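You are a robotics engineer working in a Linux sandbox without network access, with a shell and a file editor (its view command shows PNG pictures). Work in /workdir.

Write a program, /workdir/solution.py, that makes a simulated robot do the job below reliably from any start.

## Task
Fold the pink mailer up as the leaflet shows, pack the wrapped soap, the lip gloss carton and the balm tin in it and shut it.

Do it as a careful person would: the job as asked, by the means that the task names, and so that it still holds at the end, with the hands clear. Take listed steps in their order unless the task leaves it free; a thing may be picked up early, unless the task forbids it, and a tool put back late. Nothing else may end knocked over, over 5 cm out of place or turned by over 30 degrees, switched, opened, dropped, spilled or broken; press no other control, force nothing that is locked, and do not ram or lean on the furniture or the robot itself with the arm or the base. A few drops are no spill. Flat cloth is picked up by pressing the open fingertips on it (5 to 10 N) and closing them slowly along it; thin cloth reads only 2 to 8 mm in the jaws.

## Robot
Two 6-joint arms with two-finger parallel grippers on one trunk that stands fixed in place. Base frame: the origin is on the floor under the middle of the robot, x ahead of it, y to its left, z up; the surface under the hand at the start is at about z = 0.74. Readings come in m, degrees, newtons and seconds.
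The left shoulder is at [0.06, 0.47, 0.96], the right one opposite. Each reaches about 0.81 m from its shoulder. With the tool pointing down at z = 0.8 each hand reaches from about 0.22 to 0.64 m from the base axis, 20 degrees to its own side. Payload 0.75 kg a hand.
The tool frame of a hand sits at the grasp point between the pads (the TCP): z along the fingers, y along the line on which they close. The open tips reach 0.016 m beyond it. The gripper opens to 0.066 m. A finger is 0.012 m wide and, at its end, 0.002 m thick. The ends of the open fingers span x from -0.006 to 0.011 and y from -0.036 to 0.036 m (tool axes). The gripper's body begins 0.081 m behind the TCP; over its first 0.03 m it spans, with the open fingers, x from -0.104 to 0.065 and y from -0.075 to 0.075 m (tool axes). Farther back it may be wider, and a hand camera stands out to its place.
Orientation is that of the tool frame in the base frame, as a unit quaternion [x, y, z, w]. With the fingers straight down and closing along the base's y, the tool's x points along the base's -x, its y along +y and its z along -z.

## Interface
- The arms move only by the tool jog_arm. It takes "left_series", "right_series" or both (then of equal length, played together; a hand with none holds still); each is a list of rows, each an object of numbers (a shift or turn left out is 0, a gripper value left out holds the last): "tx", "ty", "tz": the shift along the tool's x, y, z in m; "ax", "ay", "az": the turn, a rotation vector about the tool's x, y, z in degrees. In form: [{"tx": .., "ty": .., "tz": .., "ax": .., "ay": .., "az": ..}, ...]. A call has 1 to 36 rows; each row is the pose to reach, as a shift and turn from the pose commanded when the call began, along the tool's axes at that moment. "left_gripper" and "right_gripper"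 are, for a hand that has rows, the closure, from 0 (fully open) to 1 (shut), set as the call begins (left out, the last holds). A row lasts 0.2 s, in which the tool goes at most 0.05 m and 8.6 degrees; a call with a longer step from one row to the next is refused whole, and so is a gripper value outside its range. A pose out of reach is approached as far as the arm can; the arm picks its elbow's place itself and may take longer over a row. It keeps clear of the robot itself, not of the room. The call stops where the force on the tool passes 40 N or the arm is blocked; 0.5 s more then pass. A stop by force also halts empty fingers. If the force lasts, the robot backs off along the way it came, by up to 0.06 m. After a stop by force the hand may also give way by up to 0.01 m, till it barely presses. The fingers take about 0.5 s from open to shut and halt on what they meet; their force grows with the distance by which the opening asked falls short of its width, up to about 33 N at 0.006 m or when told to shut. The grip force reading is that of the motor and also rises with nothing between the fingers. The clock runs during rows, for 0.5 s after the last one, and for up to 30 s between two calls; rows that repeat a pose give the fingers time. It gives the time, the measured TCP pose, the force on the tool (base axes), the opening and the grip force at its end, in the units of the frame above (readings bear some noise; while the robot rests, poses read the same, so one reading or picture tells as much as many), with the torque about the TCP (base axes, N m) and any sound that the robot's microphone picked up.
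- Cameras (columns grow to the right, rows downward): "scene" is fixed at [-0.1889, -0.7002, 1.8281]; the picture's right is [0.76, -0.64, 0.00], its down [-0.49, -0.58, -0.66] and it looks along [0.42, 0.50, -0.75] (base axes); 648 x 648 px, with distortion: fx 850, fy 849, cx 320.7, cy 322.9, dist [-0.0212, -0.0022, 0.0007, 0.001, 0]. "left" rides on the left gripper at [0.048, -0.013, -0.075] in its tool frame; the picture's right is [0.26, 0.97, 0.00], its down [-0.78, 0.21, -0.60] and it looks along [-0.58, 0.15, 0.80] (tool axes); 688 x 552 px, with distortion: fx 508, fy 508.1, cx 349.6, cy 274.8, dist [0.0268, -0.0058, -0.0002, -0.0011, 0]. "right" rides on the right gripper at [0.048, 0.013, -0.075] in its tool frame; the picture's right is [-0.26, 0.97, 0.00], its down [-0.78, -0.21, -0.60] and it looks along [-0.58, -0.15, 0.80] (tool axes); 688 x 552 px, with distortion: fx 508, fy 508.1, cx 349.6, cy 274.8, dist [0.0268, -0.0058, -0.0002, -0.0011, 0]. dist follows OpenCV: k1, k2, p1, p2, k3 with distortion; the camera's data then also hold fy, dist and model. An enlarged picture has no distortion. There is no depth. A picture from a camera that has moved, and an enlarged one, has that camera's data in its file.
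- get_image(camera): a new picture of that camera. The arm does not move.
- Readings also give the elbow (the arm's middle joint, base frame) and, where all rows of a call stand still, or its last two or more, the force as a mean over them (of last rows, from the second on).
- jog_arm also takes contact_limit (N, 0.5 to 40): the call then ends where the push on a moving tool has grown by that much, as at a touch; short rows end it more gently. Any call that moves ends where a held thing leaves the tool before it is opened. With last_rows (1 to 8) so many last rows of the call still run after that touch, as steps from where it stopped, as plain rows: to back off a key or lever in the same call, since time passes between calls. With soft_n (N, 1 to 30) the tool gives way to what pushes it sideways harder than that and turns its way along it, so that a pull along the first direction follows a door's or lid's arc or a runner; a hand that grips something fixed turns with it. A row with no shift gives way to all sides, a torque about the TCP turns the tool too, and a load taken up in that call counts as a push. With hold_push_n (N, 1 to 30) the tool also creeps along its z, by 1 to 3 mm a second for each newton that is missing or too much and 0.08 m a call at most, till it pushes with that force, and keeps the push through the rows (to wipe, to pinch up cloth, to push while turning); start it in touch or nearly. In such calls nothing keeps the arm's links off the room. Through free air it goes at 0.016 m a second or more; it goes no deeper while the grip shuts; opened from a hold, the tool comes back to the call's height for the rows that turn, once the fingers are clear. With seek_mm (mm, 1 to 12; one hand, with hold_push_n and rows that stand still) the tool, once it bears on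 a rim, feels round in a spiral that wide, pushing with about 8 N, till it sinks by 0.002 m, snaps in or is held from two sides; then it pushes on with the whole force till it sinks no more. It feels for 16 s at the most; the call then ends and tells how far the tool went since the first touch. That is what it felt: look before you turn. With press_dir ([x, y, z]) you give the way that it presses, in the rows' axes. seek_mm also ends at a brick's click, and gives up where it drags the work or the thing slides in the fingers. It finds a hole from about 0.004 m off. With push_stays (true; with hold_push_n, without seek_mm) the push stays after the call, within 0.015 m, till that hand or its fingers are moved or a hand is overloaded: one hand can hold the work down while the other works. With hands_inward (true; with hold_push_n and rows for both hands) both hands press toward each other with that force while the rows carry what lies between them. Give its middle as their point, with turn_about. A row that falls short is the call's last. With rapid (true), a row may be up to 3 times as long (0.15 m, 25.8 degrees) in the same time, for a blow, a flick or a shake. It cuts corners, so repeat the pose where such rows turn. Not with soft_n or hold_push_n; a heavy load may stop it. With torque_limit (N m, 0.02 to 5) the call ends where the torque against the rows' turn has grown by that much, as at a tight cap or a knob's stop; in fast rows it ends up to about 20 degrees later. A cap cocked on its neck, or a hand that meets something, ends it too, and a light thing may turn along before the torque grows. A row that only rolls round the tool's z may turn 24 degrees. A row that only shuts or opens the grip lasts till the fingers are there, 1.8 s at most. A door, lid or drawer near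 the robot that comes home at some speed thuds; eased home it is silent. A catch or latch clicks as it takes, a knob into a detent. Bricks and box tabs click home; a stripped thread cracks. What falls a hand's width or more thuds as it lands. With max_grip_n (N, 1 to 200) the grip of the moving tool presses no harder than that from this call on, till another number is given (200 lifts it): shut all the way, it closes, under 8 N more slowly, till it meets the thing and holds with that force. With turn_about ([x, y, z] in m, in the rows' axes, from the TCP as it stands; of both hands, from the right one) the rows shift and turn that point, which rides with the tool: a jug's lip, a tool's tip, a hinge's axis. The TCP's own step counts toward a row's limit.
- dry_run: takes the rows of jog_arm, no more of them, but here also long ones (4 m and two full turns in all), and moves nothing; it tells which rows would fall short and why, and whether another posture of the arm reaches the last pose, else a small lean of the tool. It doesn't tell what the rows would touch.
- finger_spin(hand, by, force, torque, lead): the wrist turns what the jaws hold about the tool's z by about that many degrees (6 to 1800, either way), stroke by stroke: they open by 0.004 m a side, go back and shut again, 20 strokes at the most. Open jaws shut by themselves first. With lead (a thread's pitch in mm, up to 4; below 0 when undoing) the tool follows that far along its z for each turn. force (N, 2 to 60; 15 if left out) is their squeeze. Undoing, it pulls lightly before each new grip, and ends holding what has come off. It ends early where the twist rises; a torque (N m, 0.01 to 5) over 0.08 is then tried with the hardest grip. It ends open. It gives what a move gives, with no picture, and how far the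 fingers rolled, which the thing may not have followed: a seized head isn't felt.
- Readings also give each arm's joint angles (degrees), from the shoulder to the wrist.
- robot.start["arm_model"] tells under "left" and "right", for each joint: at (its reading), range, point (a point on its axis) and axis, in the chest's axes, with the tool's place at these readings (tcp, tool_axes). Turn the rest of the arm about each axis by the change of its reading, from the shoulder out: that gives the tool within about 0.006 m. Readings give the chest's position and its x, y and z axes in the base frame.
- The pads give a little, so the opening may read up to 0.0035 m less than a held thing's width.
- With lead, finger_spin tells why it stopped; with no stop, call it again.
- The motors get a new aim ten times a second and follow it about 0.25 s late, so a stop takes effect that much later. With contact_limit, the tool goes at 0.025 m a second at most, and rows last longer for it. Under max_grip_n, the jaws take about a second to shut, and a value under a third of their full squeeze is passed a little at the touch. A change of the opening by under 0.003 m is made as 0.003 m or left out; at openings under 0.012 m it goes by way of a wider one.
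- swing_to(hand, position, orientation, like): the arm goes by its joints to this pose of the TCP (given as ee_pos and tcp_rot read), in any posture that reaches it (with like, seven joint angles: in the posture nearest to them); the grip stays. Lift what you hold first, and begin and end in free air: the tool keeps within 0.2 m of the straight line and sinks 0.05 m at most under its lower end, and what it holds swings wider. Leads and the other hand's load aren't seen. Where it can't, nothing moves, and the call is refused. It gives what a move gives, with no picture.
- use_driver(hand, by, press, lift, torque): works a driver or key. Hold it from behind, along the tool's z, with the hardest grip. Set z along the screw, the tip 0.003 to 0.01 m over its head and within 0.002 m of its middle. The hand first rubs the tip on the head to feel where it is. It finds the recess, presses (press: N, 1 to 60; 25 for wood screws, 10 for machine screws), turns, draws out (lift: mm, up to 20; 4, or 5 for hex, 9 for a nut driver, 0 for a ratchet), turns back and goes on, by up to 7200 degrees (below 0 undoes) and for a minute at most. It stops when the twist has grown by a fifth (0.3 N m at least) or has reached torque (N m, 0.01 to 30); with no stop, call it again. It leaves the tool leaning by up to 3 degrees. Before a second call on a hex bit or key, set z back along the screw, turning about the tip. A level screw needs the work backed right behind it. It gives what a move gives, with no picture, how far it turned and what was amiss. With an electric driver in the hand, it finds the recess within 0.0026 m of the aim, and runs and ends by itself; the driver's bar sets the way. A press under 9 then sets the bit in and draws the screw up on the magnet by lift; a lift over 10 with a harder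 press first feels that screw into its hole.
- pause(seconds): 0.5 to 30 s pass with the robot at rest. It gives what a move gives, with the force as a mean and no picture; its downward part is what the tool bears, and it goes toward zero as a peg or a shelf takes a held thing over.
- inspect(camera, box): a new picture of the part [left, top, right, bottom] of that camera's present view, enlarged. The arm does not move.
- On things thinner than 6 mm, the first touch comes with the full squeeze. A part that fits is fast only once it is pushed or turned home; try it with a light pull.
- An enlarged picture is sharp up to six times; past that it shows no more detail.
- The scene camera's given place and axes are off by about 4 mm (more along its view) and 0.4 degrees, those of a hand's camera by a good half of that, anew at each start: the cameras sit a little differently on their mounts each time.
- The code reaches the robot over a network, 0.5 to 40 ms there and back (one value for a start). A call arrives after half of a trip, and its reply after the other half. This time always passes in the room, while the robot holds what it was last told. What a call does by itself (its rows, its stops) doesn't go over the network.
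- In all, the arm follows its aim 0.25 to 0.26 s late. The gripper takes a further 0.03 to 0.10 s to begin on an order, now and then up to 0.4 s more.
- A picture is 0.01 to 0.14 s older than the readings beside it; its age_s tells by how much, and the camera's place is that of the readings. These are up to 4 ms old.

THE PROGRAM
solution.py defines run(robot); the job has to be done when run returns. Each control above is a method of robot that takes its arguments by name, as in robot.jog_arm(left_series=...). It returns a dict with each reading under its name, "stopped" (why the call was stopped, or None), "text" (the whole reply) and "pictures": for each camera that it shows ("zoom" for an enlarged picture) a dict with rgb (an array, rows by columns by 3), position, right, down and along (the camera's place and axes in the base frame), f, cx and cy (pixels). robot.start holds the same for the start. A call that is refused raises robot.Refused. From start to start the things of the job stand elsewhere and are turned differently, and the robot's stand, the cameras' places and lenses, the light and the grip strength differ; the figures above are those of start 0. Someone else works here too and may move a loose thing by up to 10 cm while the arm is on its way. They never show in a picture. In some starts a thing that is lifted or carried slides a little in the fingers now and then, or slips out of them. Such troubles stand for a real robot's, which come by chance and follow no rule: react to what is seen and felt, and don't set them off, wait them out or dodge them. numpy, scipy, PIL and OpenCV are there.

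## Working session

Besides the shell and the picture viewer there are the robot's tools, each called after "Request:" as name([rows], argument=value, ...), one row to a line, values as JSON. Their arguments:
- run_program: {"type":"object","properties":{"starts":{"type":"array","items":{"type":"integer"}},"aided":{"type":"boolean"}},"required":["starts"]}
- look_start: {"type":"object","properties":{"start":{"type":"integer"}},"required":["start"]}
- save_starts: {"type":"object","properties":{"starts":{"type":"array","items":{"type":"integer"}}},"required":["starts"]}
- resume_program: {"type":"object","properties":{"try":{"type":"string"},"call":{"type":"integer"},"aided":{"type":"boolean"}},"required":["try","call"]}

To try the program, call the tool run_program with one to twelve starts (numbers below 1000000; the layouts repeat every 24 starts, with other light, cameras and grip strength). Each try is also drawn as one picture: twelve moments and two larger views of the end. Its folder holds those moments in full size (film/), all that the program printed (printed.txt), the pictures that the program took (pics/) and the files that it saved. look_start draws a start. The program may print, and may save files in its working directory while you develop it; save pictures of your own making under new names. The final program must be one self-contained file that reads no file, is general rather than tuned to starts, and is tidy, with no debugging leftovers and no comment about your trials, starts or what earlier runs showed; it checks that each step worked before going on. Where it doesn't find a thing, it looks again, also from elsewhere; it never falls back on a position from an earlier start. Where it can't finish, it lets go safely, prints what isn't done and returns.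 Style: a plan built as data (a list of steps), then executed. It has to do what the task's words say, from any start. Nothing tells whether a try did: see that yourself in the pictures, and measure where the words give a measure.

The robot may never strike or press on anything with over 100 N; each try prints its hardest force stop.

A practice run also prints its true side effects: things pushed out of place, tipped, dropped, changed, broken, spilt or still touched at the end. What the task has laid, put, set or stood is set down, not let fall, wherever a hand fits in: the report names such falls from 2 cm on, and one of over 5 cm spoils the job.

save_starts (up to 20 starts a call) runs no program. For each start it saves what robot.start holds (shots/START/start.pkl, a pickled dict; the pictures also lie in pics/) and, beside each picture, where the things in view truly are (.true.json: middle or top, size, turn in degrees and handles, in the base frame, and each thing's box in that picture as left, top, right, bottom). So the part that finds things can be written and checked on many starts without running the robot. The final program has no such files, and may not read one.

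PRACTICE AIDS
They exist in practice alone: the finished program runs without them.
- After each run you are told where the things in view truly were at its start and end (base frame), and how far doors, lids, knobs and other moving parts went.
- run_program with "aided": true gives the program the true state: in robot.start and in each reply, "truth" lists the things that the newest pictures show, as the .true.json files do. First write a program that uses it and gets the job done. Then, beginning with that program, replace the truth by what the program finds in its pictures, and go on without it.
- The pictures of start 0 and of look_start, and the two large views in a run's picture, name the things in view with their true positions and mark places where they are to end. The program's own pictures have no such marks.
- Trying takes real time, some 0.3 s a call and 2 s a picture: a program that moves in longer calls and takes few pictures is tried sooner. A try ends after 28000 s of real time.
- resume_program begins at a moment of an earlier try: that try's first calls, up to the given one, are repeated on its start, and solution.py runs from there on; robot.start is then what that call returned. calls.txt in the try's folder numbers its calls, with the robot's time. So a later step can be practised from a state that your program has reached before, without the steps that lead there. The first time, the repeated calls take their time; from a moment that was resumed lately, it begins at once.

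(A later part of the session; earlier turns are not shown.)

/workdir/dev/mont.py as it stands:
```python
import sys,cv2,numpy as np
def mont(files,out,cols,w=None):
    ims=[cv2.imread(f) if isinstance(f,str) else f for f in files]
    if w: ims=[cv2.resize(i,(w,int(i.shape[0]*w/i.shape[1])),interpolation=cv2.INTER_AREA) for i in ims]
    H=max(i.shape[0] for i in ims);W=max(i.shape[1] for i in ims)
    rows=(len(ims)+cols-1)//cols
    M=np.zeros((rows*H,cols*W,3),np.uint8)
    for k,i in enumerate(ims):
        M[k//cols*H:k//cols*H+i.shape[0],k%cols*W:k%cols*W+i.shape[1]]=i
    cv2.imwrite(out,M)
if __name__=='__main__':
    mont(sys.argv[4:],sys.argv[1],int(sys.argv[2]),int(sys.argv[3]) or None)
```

View /tmp/ends115.png

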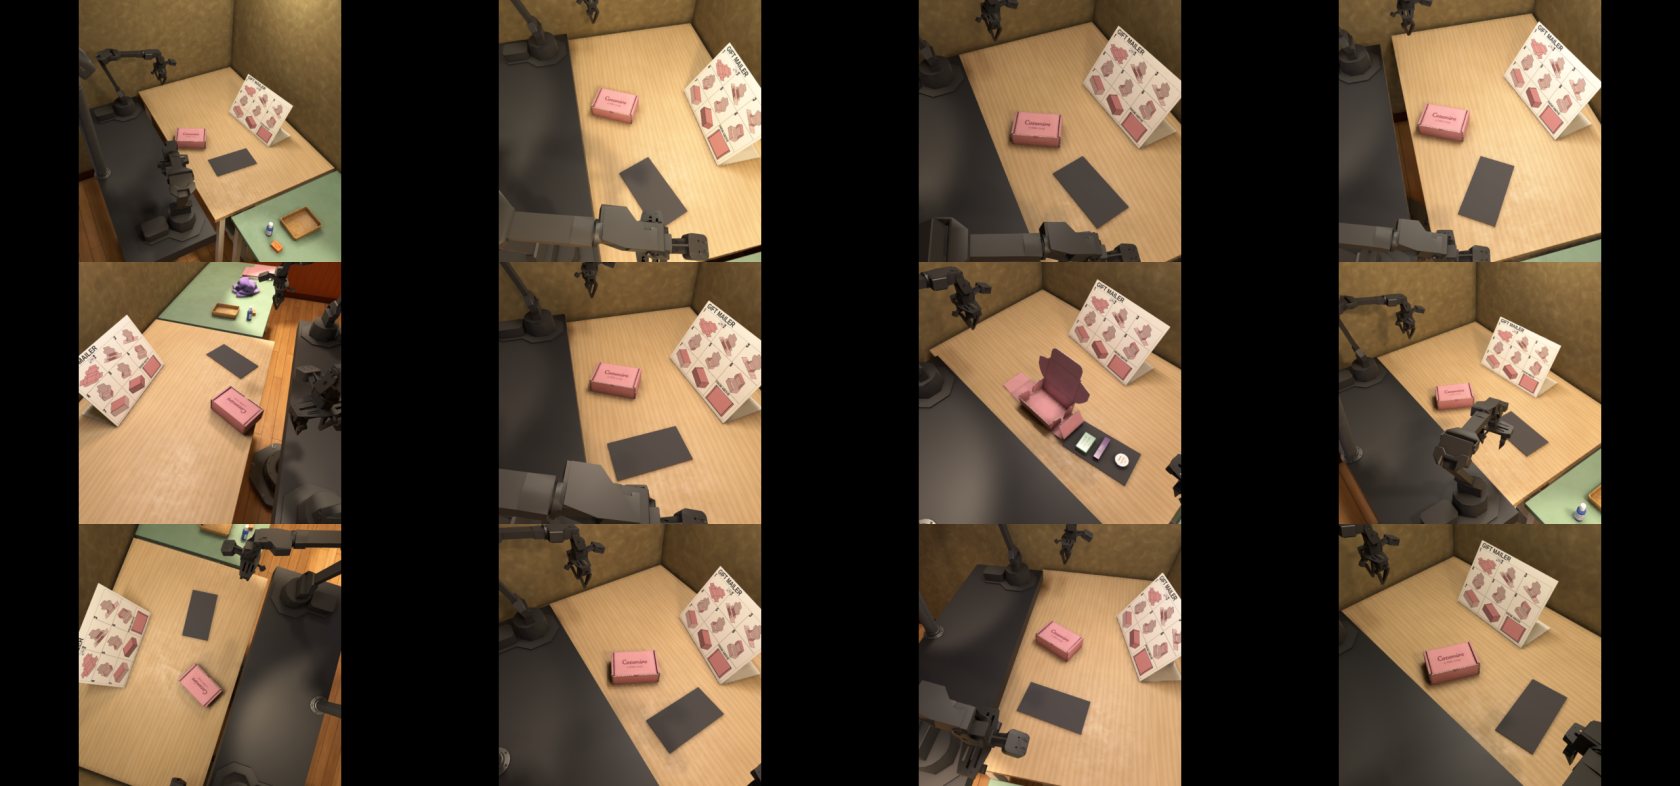

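View /workdir/runs/115_start2036/film.png

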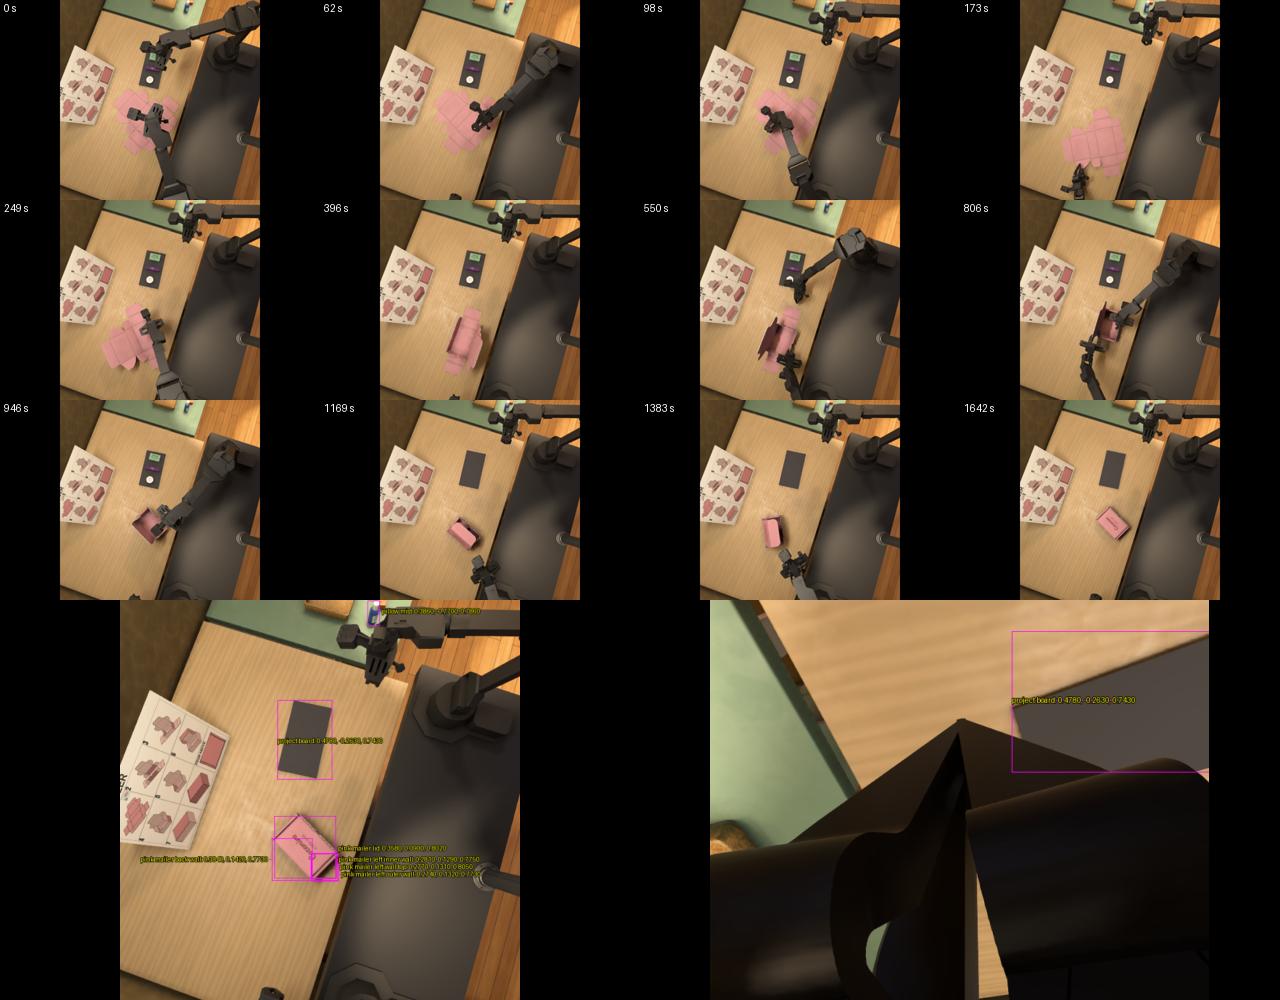

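View /workdir/runs/115_start2034/film.png

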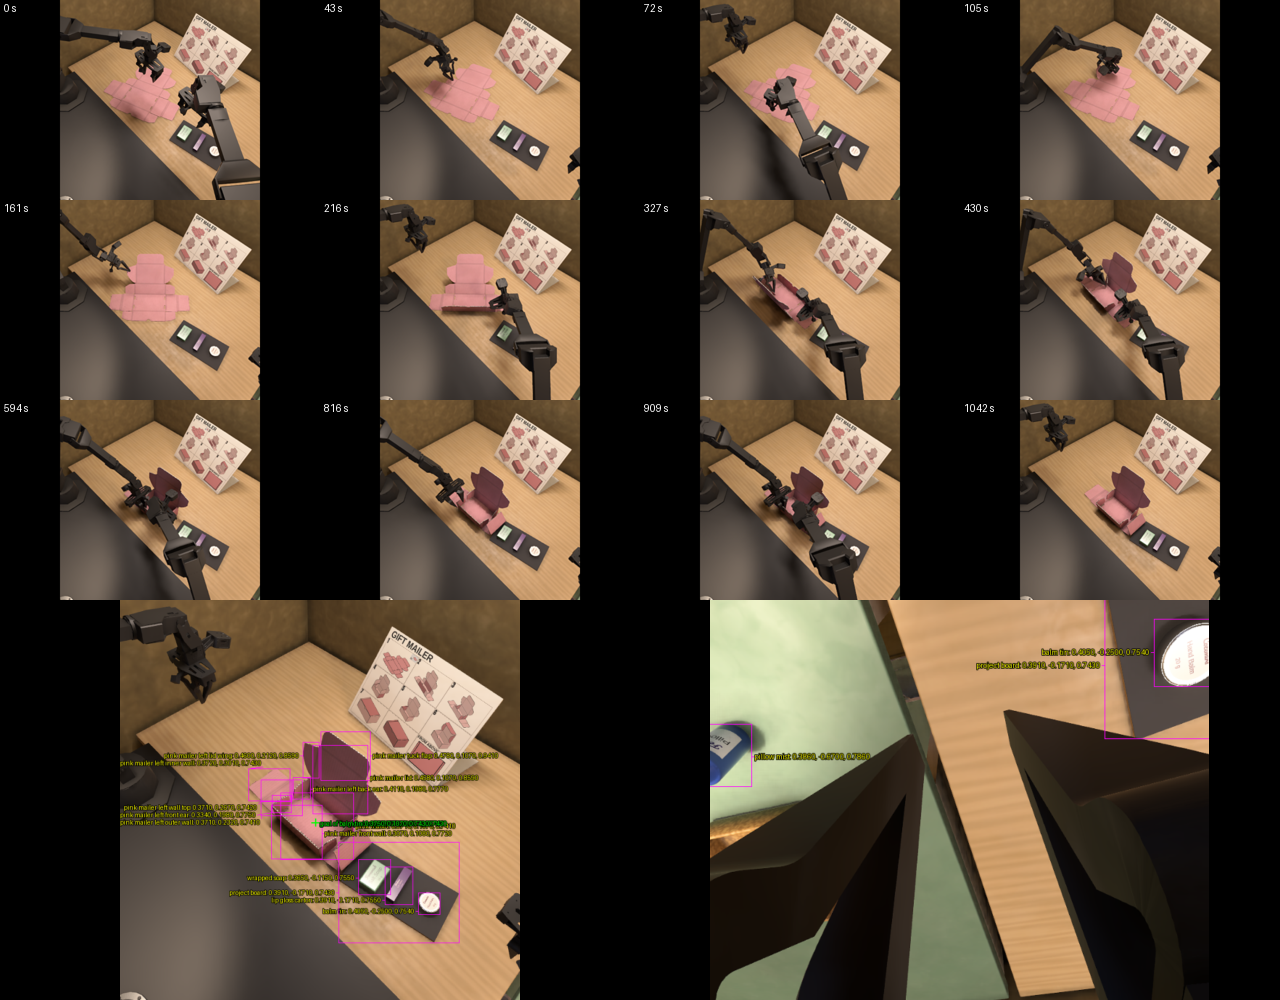

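```bash
cd /workdir; ls runs/115_start2036/pics/*.png | tail -60 | xargs -n1 basename | tr '\n' ' '; echo; ls runs/115_start2034/pics/*.png | tail -50 | xargs -n1 basename | tr '\n' ' '; echo; grep -n "def roll_side" -B30 -A75 solution.py
```

```text
402_zoom.png 404_zoom.png 425_zoom.png 427_zoom.png 435_zoom.png 436_zoom.png 438_right.png 440_right.png 452_zoom.png 455_right.png 456_zoom.png 458_right.png 460_right.png 467_zoom.png 473_right.png 475_zoom.png 476_zoom.png 478_right.png 480_right.png 488_zoom.png 494_right.png 496_zoom.png 497_zoom.png 499_right.png 501_right.png 508_zoom.png 515_right.png 517_zoom.png 519_zoom.png 529_zoom.png 530_zoom.png 533_zoom.png 553_zoom.png 556_left.png 559_left.png 561_zoom.png 563_left.png 566_left.png 570_zoom.png 582_zoom.png 584_left.png 586_zoom.png 587_zoom.png 590_left.png 593_zoom.png 605_zoom.png 608_left.png 610_zoom.png 612_left.png 616_zoom.png 630_zoom.png 632_left.png 635_zoom.png 642_zoom.png 645_zoom.png 665_zoom.png 667_left.png 670_zoom.png 677_zoom.png 679_left.png 
011_left.png 014_left.png 016_left.png 020_left.png 024_left.png 030_right.png 032_right.png 035_right.png 037_right.png 040_right.png 043_right.png 047_scene.png 048_zoom.png 051_zoom.png 052_left.png 059_left.png 071_zoom.png 074_zoom.png 097_zoom.png 099_zoom.png 110_zoom.png 113_zoom.png 128_zoom.png 131_zoom.png 140_zoom.png 143_zoom.png 164_zoom.png 167_zoom.png 175_zoom.png 178_zoom.png 201_zoom.png 203_zoom.png 221_zoom.png 223_zoom.png 326_zoom.png 327_zoom.png 329_zoom.png 353_zoom.png 355_left.png 358_zoom.png 382_zoom.png 385_zoom.png 412_zoom.png 414_left.png 417_zoom.png 444_zoom.png 446_zoom.png 473_zoom.png 475_left.png 478_zoom.png 
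1682-    def tipped(share):
1683-        return shift(-sense * edge * MM) @ pose(turn(EY, -sense * rise * share)) @ shift(sense * edge * MM) @ held
1684-    under, lifting = side_contact(side, 14)[0], side_contact(side, 16)[0]
1685-    job.go(side, up(15) @ shift(sense * 0.055) @ under, opening=0)
1686-    job.line(holder, tipped(0.5), tipped(1))
1687-    job.line(side, under)
1688-    job.move({holder: [tipped(0.3), held, steadying(side, 91)], side: [under, lifting, lifting]},
1689-             forces={holder: [0 * EZ, -8 * EZ, -18 * EZ]})
1690-
1691-
1692-def astride_side(side, opening, height, tilt=0):
1693-    sense = SENSE[side]
1694-    return fingertip((sense * (94.5 - opening / 2), -5, height), turn(EY, sense * tilt) @ side_axes(side, 0, 22))
1695-
1696-
1697-def press_tabs(job, side):
1698-    """Astride the rolled wall, squeeze and rock it until its tabs click; tell whether they did."""
1699-    clicks = job.rig.clicks
1700-    for opening, height in ((46, 42), (36, 38), (26, 35), (17, 35)):
1701-        job.line(side, astride_side(side, opening, height), opening=opening, forces=-2 * EZ, wait=1)
1702-    job.line(side, astride_side(side, 9, 35, 4), opening=0, max_grip_n=14, forces=np.zeros(3), wait=5)
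1703-    job.check_grip(side, "side wall", 5, 35)
1704-    for tilt in (-9, 4) * 4:
1705-        if job.rig.clicks == clicks:
1706-            job.jaws(side, 0, max_grip_n=200 if tilt < 0 else 8)
1707-            job.line(side, astride_side(side, 9, 33, tilt), forces=-11 * EZ, speed=0.01, wait=4)
1708-    job.line(side, astride_side(side, 9, 33), forces=np.zeros(3), opening=26, max_grip_n=200, wait=2)
1709-    return job.rig.clicks > clicks
1710-
1711-
1712:def roll_side(job, side):
1713-    """Raise a side's outer wall and roll its inner wall over the ears."""
1714-    holder, first = OTHER[side], steadying(side, job.angles["front wall"])
1715-    outer, roll = job.angles[f"{side} outer wall"], job.angles[f"{side} wall top"] + job.angles[f"{side} inner wall"]
1716-    job.go(holder, back(first, 55), opening=40)
1717-    job.line(holder, first)
1718-    job.take(holder, "front wall")
1719-    if outer < 20:
1720-        get_under_side(job, side)
1721-    else:
1722-        job.line(holder, steadying(side, 91), forces=-18 * EZ)
1723-        job.go(side, side_contact(side, outer, roll, gap=25)[0], opening=0)
1724-    job.push_through(side, [side_contact(side, angle, roll) for angle in np.linspace(max(outer, 20), 90, 8)], 2.5)
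1725-    job.angles.update(side_angles(side, 55, roll))
1726-    if not job.lies_at(ROLL_STATION):
1727-        job.line(holder, job.at(holder), forces=-10 * EZ)
1728-        job.carry({hand: job.at(hand) for hand in HANDS}, [blend(job.box, job.place(ROLL_STATION), s) for s in (0.25, 0.5, 0.75, 1)])
1729-        job.line(holder, job.at(holder), forces=-18 * EZ)
1730-    for opening in (22, 44, 66):
1731-        job.line(side, side_contact(side, 90, max(roll, opening / 4), opening)[0], opening=opening)
1732-    job.push_through(side, [side_contact(side, 90, max(roll, angle), 66) for angle in (30, 45, 60, 75, 90, 100)], 6)
1733-    job.line(side, side_contact(side, 90, 115, 56)[0], opening=56)
1734-    job.angles.update(side_angles(side, 80, 110))
1735-    if any(press_tabs(job, side) for _ in range(3)):
1736-        job.lock(side)
1737-    job.line(side, back(astride_side(side, 9, 33), 55), speed=0.1)
1738-    job.release(holder, 30)
1739-
1740-
1741-def fold_wing(job, side):
1742-    """Push a wing round with one finger, then pinch it to the lid with the other one behind."""
1743-    sense, holder, wing = SENSE[side], OTHER[side], f"{side} lid wing"
1744-    grip = pinching("front wall", {"front wall": 90}, -sense * 12, 28, -90 * sense, -20 * sense)
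1745-
1746-    def contact(angle, opening=66, gap=0.0):
1747-        swing, give = between(angle, [(0, -20, 8), (15, -17, 12), (35, -13, 18), (60, -6, 14), (90, 0, 4), (115, 0, 0)])
1748-        angles = {**job.angles, wing: angle, "lid": job.angles["lid"] + give * (not gap)}
1749-        return pushing(wing, angles, (sense * 120, 168), facing(inward(side, swing), 62), sense, opening, gap)
1750-    first = job.angles[wing]
1751-    opening = 66 * (first > 20)
1752-    job.go(holder, up(55) @ grip, opening=40)
1753-    job.line(holder, grip)
1754-    job.take(holder, "front wall")
1755-    job.line(holder, grip, forces=-12 * EZ)
1756-    job.go(side, back(contact(first, opening, 14)[0], 35), opening=opening)
1757-    job.line(side, contact(first, opening, 14)[0], speed=0.08)
1758-    job.line(side, contact(first + 10)[0], opening=66)
1759-    job.push_through(side, [contact(angle) for angle in np.linspace(first + 15, 118, 8)], 5)
1760-    job.line(side, contact(135, 40)[0], opening=40)
1761-    job.line(side, contact(160, 16)[0], opening=16, max_grip_n=14, wait=3)
1762-    job.wait(SETTING_TIME)
1763-    job.line(side, contact(135, 40)[0], opening=40, max_grip_n=200)
1764-    job.line(side, contact(118)[0], opening=66)
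1765-    job.push_through(side, [contact(angle) for angle in (105, 90, 75)], 0)
1766-    job.angles[wing] = 95
1767-    job.line(side, back(job.at(side), 45), speed=0.12)
1768-    job.line(holder, grip, forces=np.zeros(3))
1769-    job.jaws(holder, 30)
1770-    job.line(holder, up(55) @ grip, speed=0.12)
1771-
1772-
1773-Item = namedtuple("Item", "width squeeze lowered left_at")    # mm across the jaws, N, and two places along u
1774-ITEMS = {"soap": Item(48, 12, -22, -24), "carton": Item(22, 6, 30, -5), "tin": Item(48, 12, 42, 40)}
1775-PACKING_TILT, GRIP_HEIGHT = 29, 9
1776-
1777-
1778-def item_views(job):
1779-    """Pictures of the board and the table round it, from the scene camera and then from the right hand's."""
1780-    corners = np.array([(x, y, BOARD_TOP) for x in (0.22, 0.68) for y in (-0.5, 0.03)])
1781-    yield enlarged(job.rig, job.camera, corners, 0.02), job.camera
1782-    for x, y in ((0.42, -0.22), (0.33, -0.12), (0.52, -0.15), (0.45, -0.38)):
1783-        yield job.hover("right", np.array([x, y, BOARD_TOP]), 0.33)
1784-
1785-
1786-def find_item(job, item):
1787-    """An item's place and yaw outside the mailer."""
```

```bash
cd /workdir; P=runs/115_start2036/pics; python3 dev/mont.py /tmp/a.png 4 430 $P/473_right.png $P/494_right.png $P/515_right.png $P/556_left.png $P/590_left.png $P/667_left.png $P/677_zoom.png $P/679_left.png
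python3 dev/mont.py /tmp/b.png 4 430 $(for s in 2046 2029 2030 2031 2032 2033 2035 2036 2037 2038 2039; do ls runs/115_start$s/pics/*_left.png | sort -V | tail -1; done)
P=runs/115_start2034/pics; python3 dev/mont.py /tmp/c.png 4 430 $P/203_zoom.png $P/221_zoom.png $P/223_zoom.png $P/326_zoom.png $P/353_zoom.png $P/355_left.png $P/414_left.png $P/475_left.png
```

```text
(no output)
```

View /tmp/a.png

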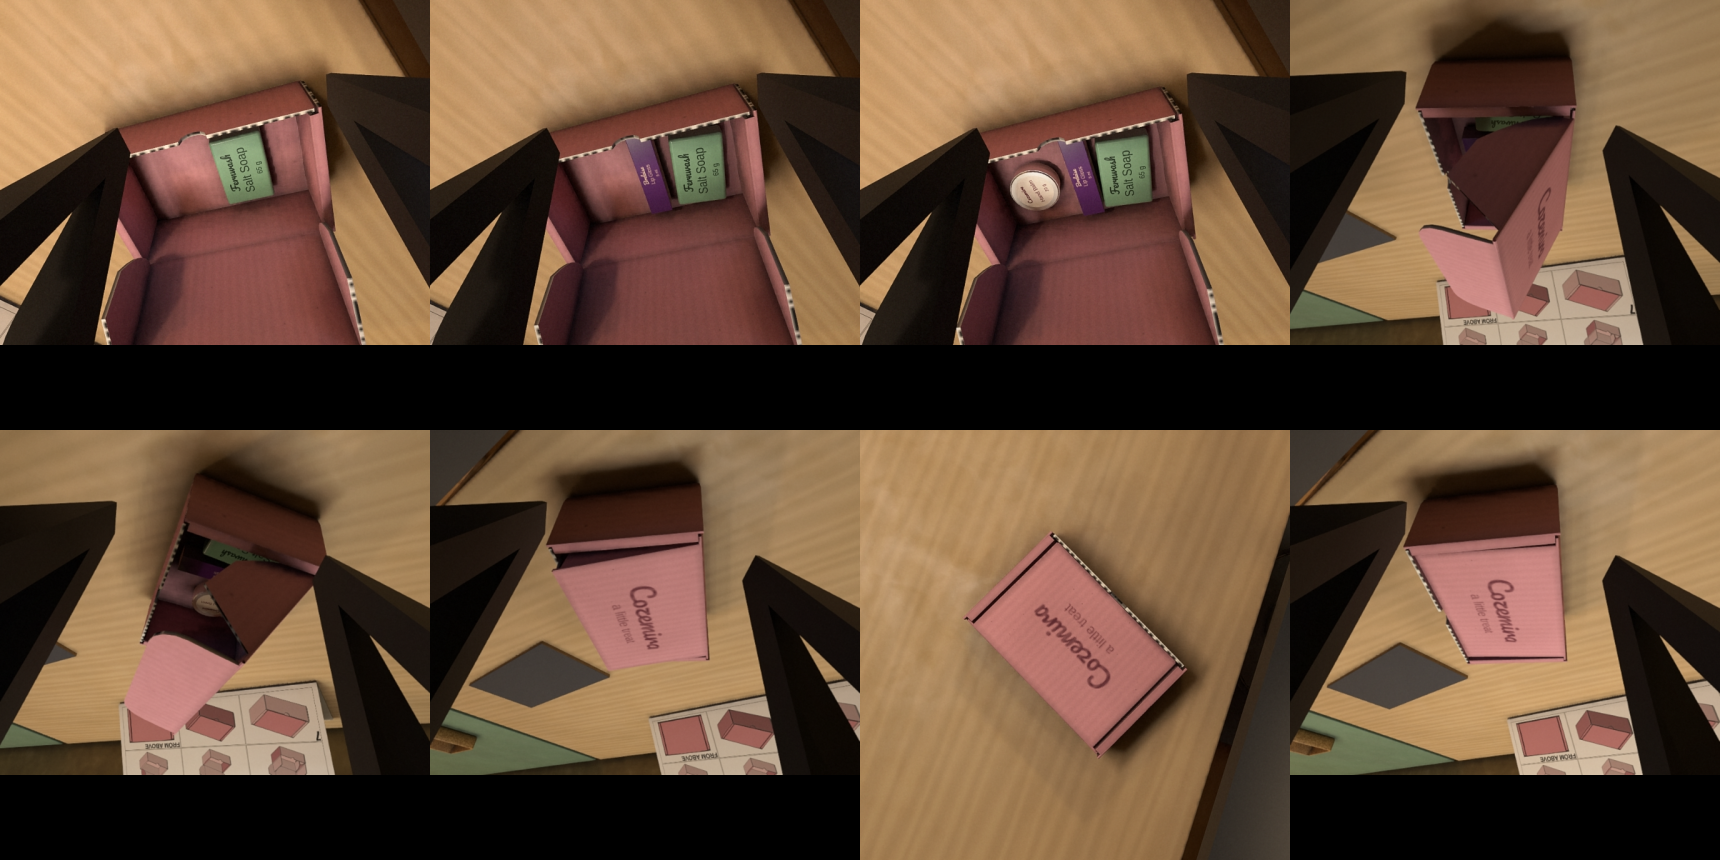

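View /tmp/b.png

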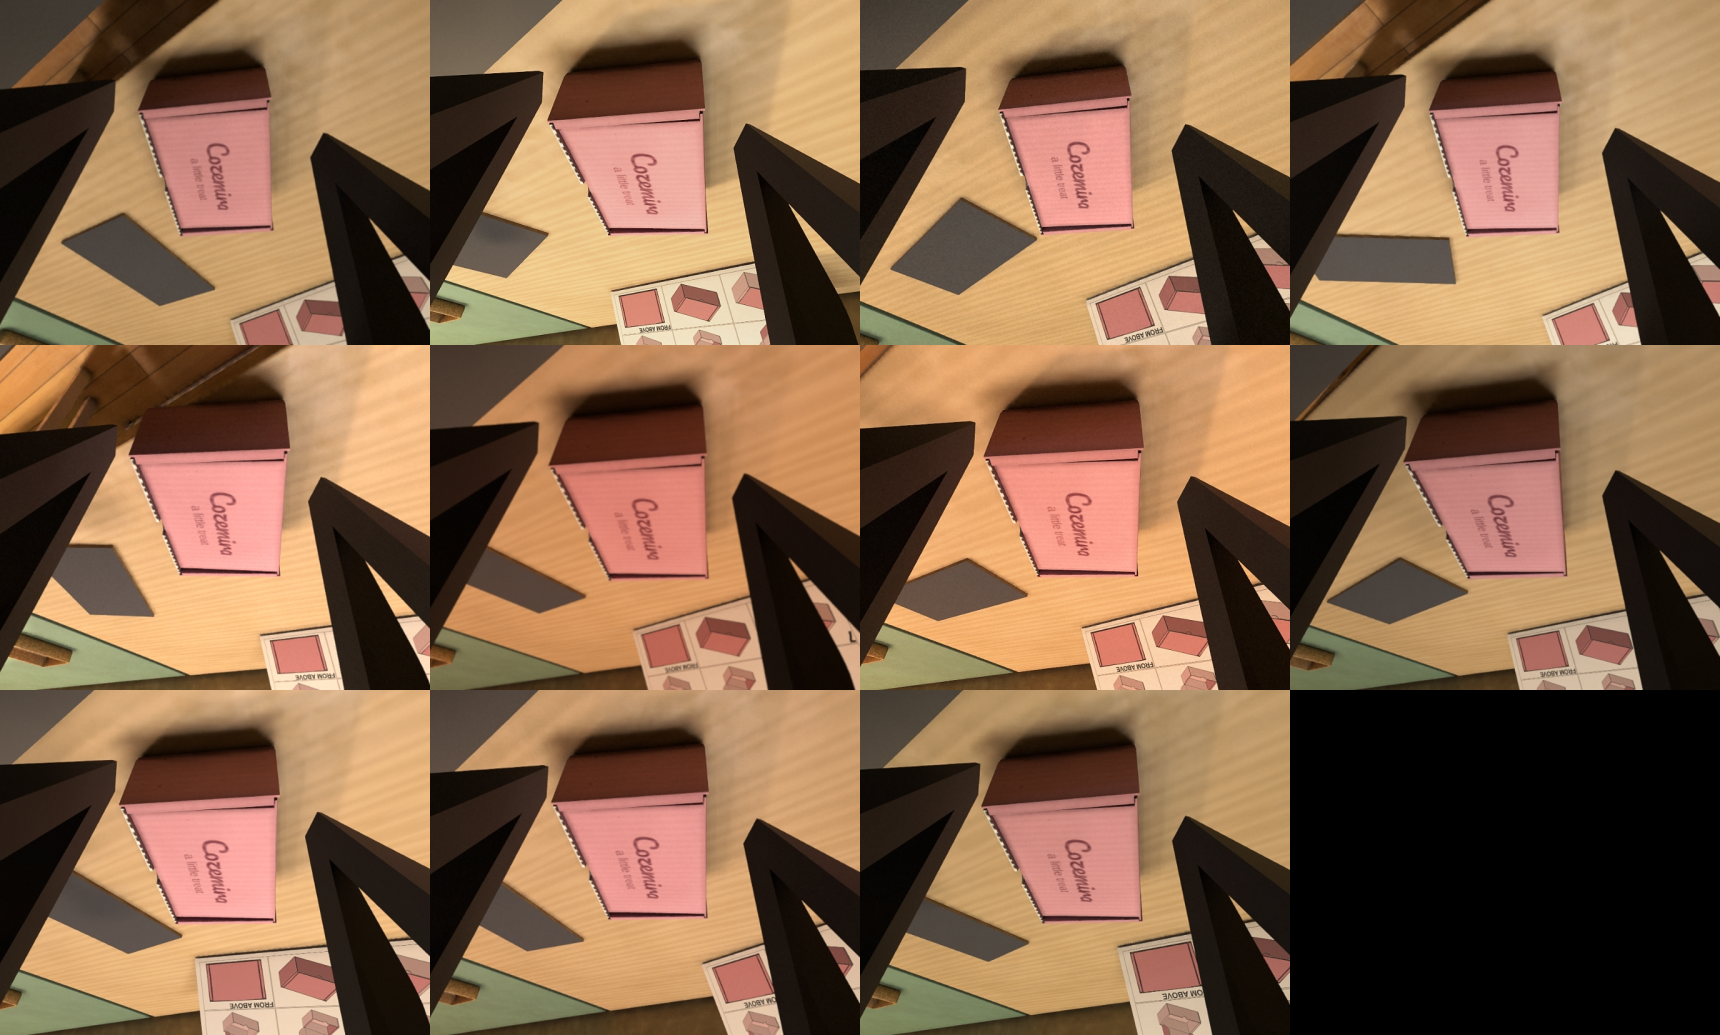

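View /tmp/c.png

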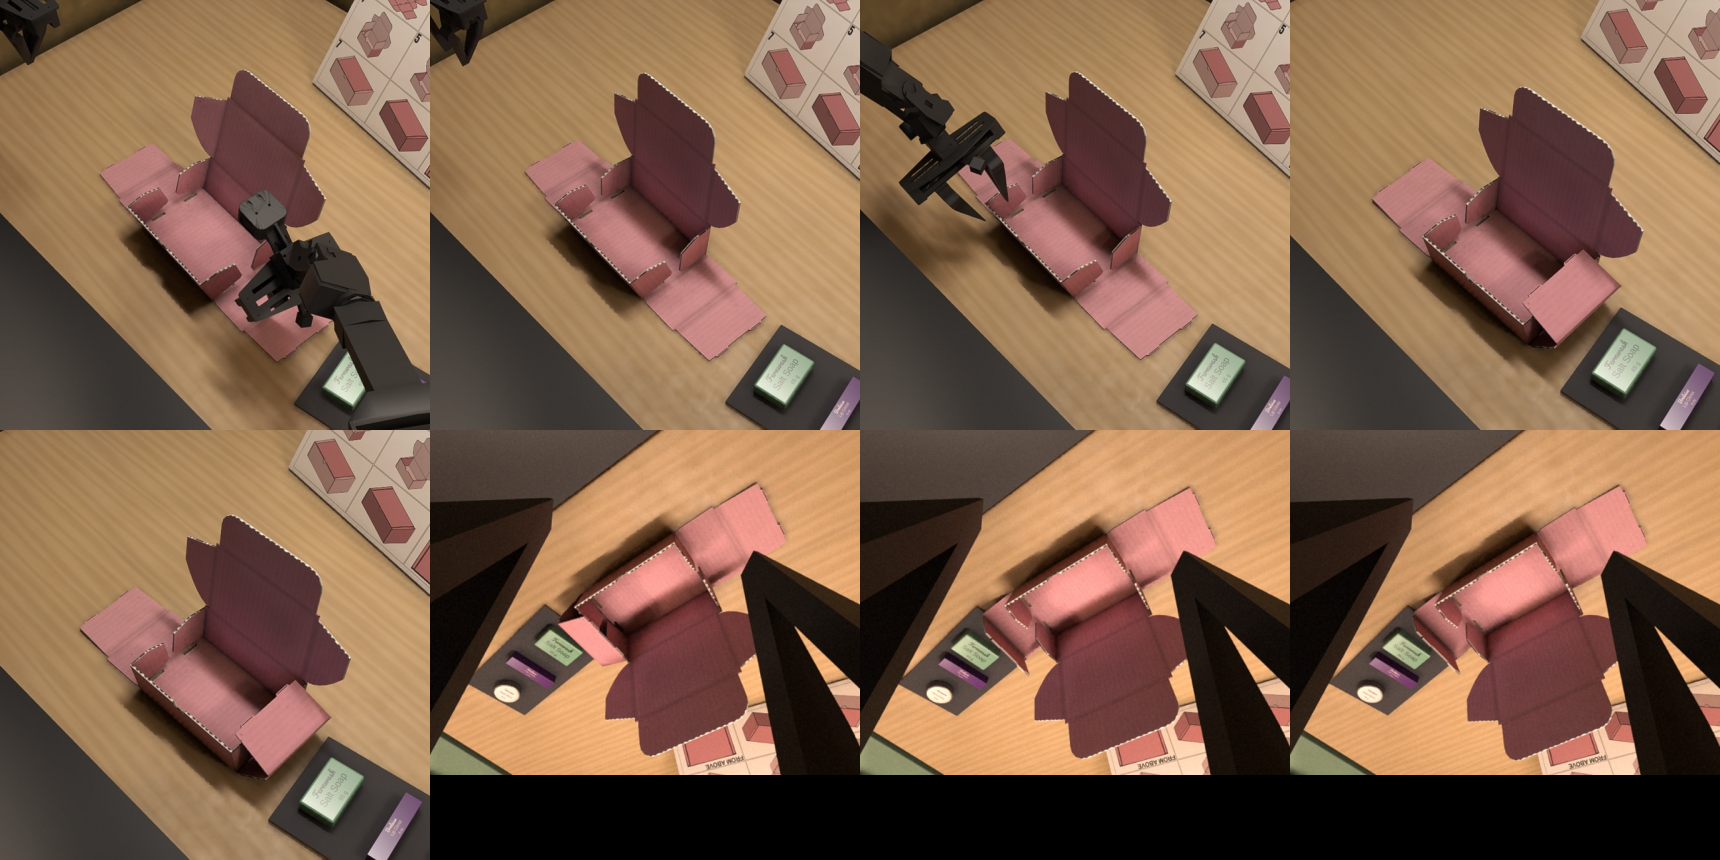

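```bash
cd /workdir; python3 dev/mont.py /tmp/d.png 4 430 $(for s in 2046 2029 2030 2031 2032 2033 2035 2036 2037 2038 2039; do ls runs/115_start$s/pics/*_right.png | sort -V | tail -1; done)
grep -n "def pack" -A52 solution.py | head -90
ls runs/115_start2029/pics/*.png | sort -V | tail -34 | xargs -n1 basename | tr '\n' ' '; echo
head -3 runs/115_start2029/calls.txt | cut -c1-200; grep -n "get_image\|inspect" runs/115_start2029/calls.txt | tail -32 | cut -c1-90; cmp solution.py runs/115_start2039/solution.py && echo "same as tested"
```

```text
1879:def pack(job, item):
1880-    if item in job.lifted:
1881-        look_inside(job)
1882-        if item in job.packed:
1883-            return
1884-    grasp = reach_item(job, item)
1885-    job.grip("right", ITEMS[item].squeeze)
1886-    try:
1887-        u = carry_in(job, item, grasp)
1888-    except Trouble:
1889-        if holds(job, item):
1890-            put_back(job, grasp)
1891-        raise
1892-    job.jaws("right", ITEMS[item].width + 7, max_grip_n=200)
1893-    job.line("right", inside(u, 30), inside(u / 2, 80), speed=0.08)
1894-    look_inside(job)
1895-
1896-
1897-def reopen_lid(job):
1898-    """Pin the front wall under the right fingers' flank, and lift a lid that has sprung half open back upright."""
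1899-    def under(lid, gap):
1900-        T = panel_poses({**job.angles, "lid": lid})["tuck flap"]
1901-        return fingertip(apply(T, np.array([-55, 268, 3 + gap]) * MM) / MM, facing(25, 48), toward=-T[:3, 2])
1902-    first, brace = job.angles["lid"], fingertip((50, -40, 61), facing(110, 75, 90))
1903-    job.go("right", up(12) @ back(brace, 60), opening=0)
1904-    job.line("right", up(12) @ brace, brace)
1905-    job.rig.press({"right": 14})
1906-    job.go("left", back(under(first, 31), 55), opening=0)
1907-    job.line("left", under(first, 31))
1908-    job.line("left", *map(under, np.linspace(first, -35, 9), np.linspace(20, 4, 9)))
1909-    job.wait(SETTING_TIME)
1910-    job.line("left", under(-15, 15), under(0, 35), shift(-0.05) @ under(0, 35), speed=0.08)
1911-    job.let_up("right", 15)
1912-    job.line("right", back(job.at("right"), 50), speed=0.12)
1913-    job.angles["lid"] = 5
1914-
1915-
1916-def holding_tuck(job, lid, tuck):
1917-    return pinching("tuck flap", {**job.angles, "lid": lid, "tuck flap": tuck}, -25, 28, -90, 30)
1918-
1919-
1920-def crease_tuck(job):
1921-    first = job.angles["tuck flap"]
1922-    job.go("left", back(holding_tuck(job, job.angles["lid"], first), 45), opening=46)
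1923-    job.line("left", holding_tuck(job, job.angles["lid"], first))
1924-    job.take("left", "tuck flap")
1925-    job.line("left", holding_tuck(job, -2, first), forces=-7 * EZ)
1926-    job.line("left", *[holding_tuck(job, *way) for way in np.linspace((-2, first), (-20, 120), 10)[1:]], speed=0.07)
1927-    job.wait(SETTING_TIME)
1928-    job.line("left", *[holding_tuck(job, *way) for way in ((-14, 104), (-8, 88), (-2, 72))], forces=np.zeros(3), speed=0.07)
1929-    job.jaws("left", 30)
1930-    job.line("left", back(job.at("left"), 45), speed=0.1)
1931-    job.angles.update({"lid": -2, "tuck flap": 68})
--
2022:def packing(item):
2023-    return Step(pack, (item,), lambda job: item in job.packed, (), [turning(PACKING_STATION)])
2024-
2025-
2026-FETCHING = Step(fetch_blank, (), wing_in_reach, (), [lifting(EAR)])
2027-ROCKING = Step(rock_blank, (), lambda job: job.rock + job.angles["front wall"] > 28, ("rock", "back wall"), [FETCHING, lifting(WING)])
2028-REFOLDING = ears("right")._replace(check=lambda job: job.angles["right back ear"] > EAR_FOLDED)
2029-REOPENING = Step(reopen_lid, (), lambda job: job.angles["lid"] < 25, LID)
2030-FACING = Step(turn_mailer, (PACKING_STATION,), lid_in_reach)
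2031-CREASING = Step(crease_tuck, (), *bent(58, "tuck flap"), [FACING])
2032-TUCKING = Step(tuck_lid_in, (), lambda job: job.angles["lid"] > TUCKED, LID,
2033-               [REOPENING, winging("left"), winging("right"), CREASING, FACING])
2034-
2035-PLAN = [
2036-    ("raise the front wall",
2037-     Step(raise_front_wall, (), lambda job: job.angles["front wall"] > 60 and not job.rock, ("front wall",), [ROCKING])),
2038-    ("raise the back wall", Step(raise_back_wall, (), *bent(68, "back wall"), [turning(WALL_STATION)])),
2039-    ("fold the right ears in", ears("right")),
2040-    ("fold the left ears in", ears("left", "right back ear")),    # the lid no longer hides that one
2041-    ("straighten the lid",
2042-     Step(straighten_lid, (), lambda job: job.angles["back wall"] > 76 and job.angles[WING] < 10, (WING,),
2043-          [REFOLDING, turning(EAR_STATION["left"])])),
2044-    ("roll the right side", rolling("right", EAR_STATION["left"], ROLL_STATION)),
2045-    ("roll the left side", rolling("left", ROLL_STATION)),
2046-    ("fold the lid's left wing", winging("left")),
2047-    ("fold the lid's right wing", winging("right")),
2048-    ("pack the soap", packing("soap")),
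2049-    ("pack the lip gloss carton", packing("carton")),
2050-    ("pack the balm tin", packing("tin")),
2051-    ("shut the lid", Step(press_lid, (), lambda job: job.angles["lid"] > 84, LID, [TUCKING])),
2052-]
2053-
2054-
2055-def perform(job, step):
2056-    """See to what a step needs, do it, look, and check its outcome."""
2057-    for need in step.needs:
368_zoom.png 371_zoom.png 378_zoom.png 379_zoom.png 381_right.png 383_right.png 390_zoom.png 397_right.png 399_zoom.png 400_zoom.png 402_right.png 404_right.png 417_zoom.png 420_right.png 421_zoom.png 423_right.png 425_right.png 432_zoom.png 438_right.png 440_zoom.png 441_zoom.png 443_right.png 445_right.png 453_zoom.png 459_right.png 461_zoom.png 463_zoom.png 474_zoom.png 476_zoom.png 497_zoom.png 499_left.png 502_zoom.png 508_zoom.png 510_left.png 
1 0.8 s swing_to
2 1.6 s swing_to
3 5.7 s jog_arm
328:328 794.1 s inspect
329:329 794.7 s inspect
331:331 797.7 s get_image
333:333 799.3 s get_image
340:340 811.8 s inspect
346:346 823.0 s get_image
348:348 829.1 s inspect
349:349 829.6 s inspect
351:351 833.2 s get_image
353:353 835.1 s get_image
366:366 858.7 s inspect
368:368 865.2 s get_image
369:369 865.4 s inspect
371:371 869.8 s get_image
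373:373 871.6 s get_image
380:380 884.1 s inspect
386:386 895.9 s get_image
388:388 902.0 s inspect
389:389 902.5 s inspect
391:391 907.9 s get_image
393:393 909.5 s get_image
400:400 922.2 s inspect
406:406 934.0 s get_image
408:408 940.1 s inspect
410:410 945.5 s inspect
420:420 975.1 s inspect
422:422 979.6 s inspect
442:442 1023.1 s inspect
444:444 1029.3 s get_image
447:447 1040.0 s inspect
453:453 1059.0 s inspect
455:455 1065.2 s get_image
same as tested
```

View /tmp/d.png

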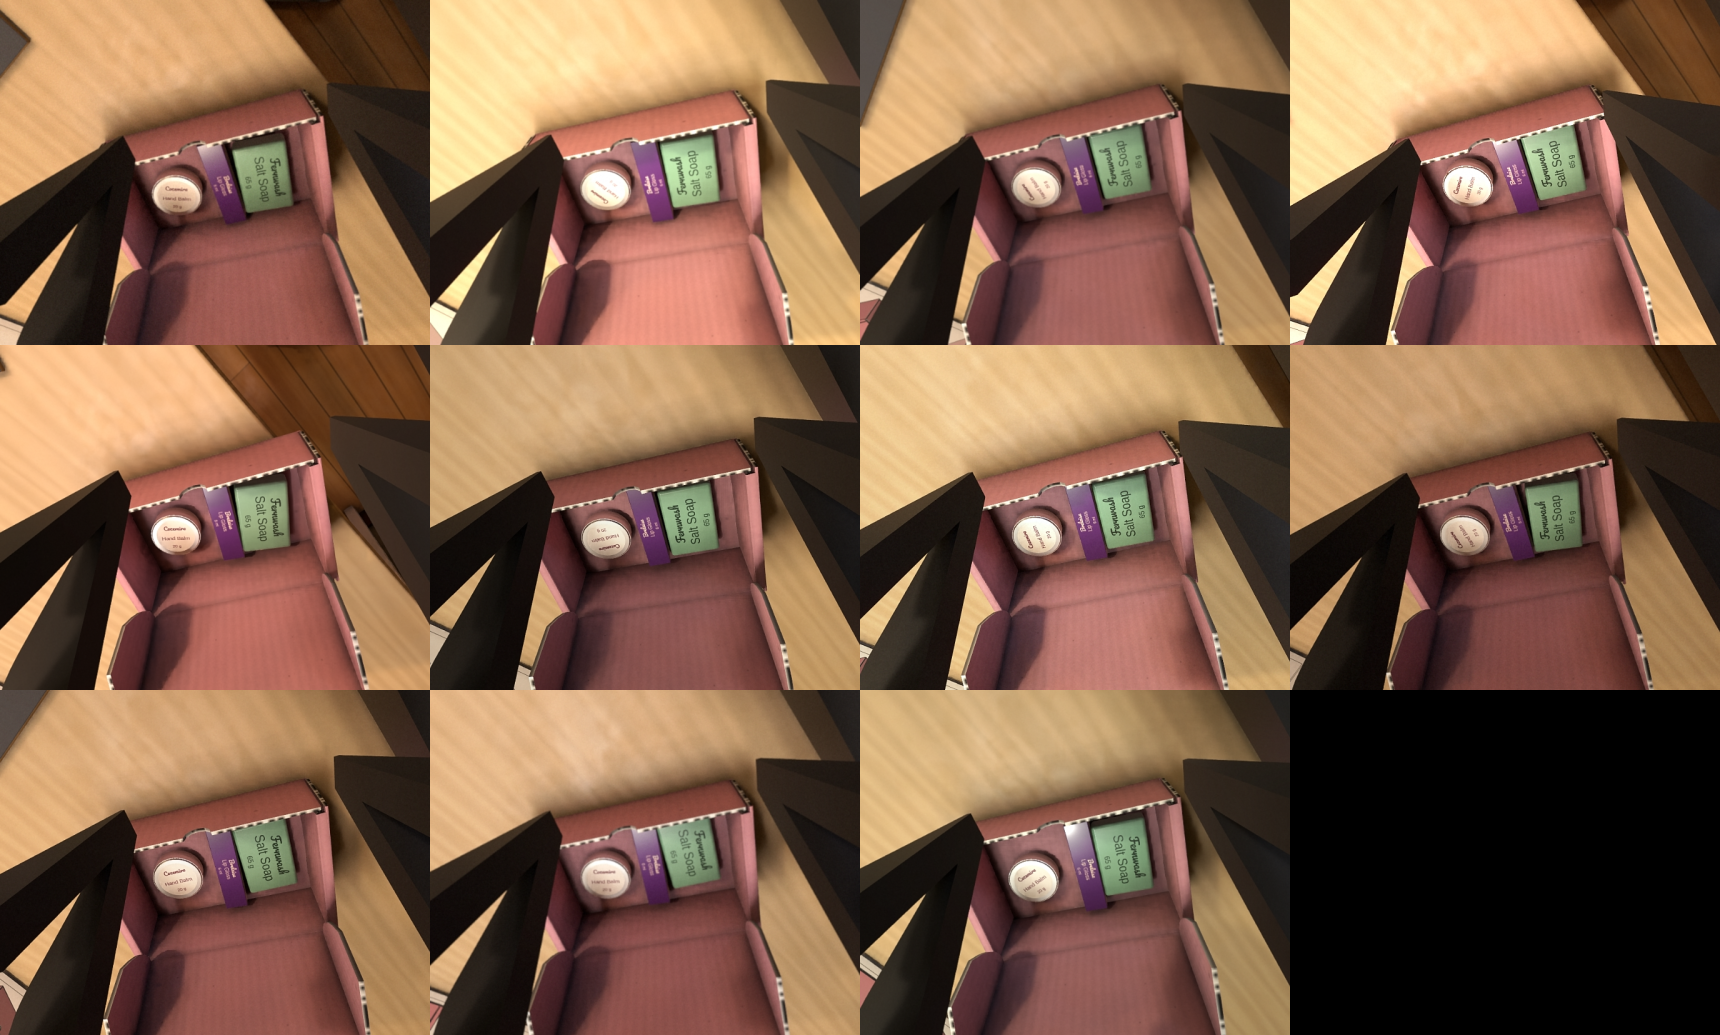

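```bash
cd /workdir; grep -n "def carry_in" -A32 solution.py; sed -n 353,368p runs/115_start2029/calls.txt; P=runs/115_start2029/pics; Q=runs/115_start2036/pics; python3 dev/mont.py /tmp/e.png 4 430 $P/400_zoom.png $P/404_right.png $P/417_zoom.png $P/423_right.png $Q/436_zoom.png $Q/440_right.png $Q/452_zoom.png $Q/458_right.png
```

```text
1845:def carry_in(job, item, grasp):
1846-    """Carry an item into the mailer and slide it up against those before it; tell where it then is."""
1847-    def check_hold():
1848-        if not holds(job, item):
1849-            raise Trouble(f"the right hand has no hold of the {item}")
1850-    _, _, lowered, left_at = ITEMS[item]
1851-    check_hold()
1852-    job.lifted.add(item)
1853-    job.reach_through("right", up(30) @ grasp)
1854-    check_hold()
1855-    if not job.rig.glide({"right": [up(85) @ grasp, job.box @ inside(0, 90, -30)]}):
1856-        raise Trouble("the right hand was stopped on its way")
1857-    check_hold()
1858-    job.confirm()
1859-    job.line("right", inside(lowered, 80), inside(lowered, 3), speed=0.04)
1860-    check_hold()
1861-    job.check_place("right", 25)
1862-    if job.miss("right")[2] > 9:
1863-        job.rig.press({"right": 0})
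1864-        return lowered
1865-    job.line("right", inside(left_at, 0), speed=0.04)
1866-    return left_at
1867-
1868-
1869-def put_back(job, grasp):
1870-    """Set a held item down where it was taken."""
1871-    high = job.rig.arms["right"].tool()
1872-    high[2, 3] = max(high[2, 3], grasp[2, 3] + 0.085)
1873-    job.rig.recover(["right"])
1874-    job.rig.line({"right": high})
1875-    job.rig.glide({"right": up(85) @ grasp})
1876-    job.rig.line({"right": up(1) @ grasp})
1877-
353 835.1 s get_image
354 836.5 s jog_arm
355 838.0 s jog_arm
356 841.2 s jog_arm
357 842.8 s jog_arm
358 844.1 s jog_arm
359 846.5 s jog_arm
360 847.3 s swing_to
361 848.0 s swing_to
362 850.7 s jog_arm
363 851.5 s swing_to
364 853.2 s jog_arm
365 858.7 s jog_arm
366 858.7 s inspect
367 865.2 s jog_arm
368 865.2 s get_image
```

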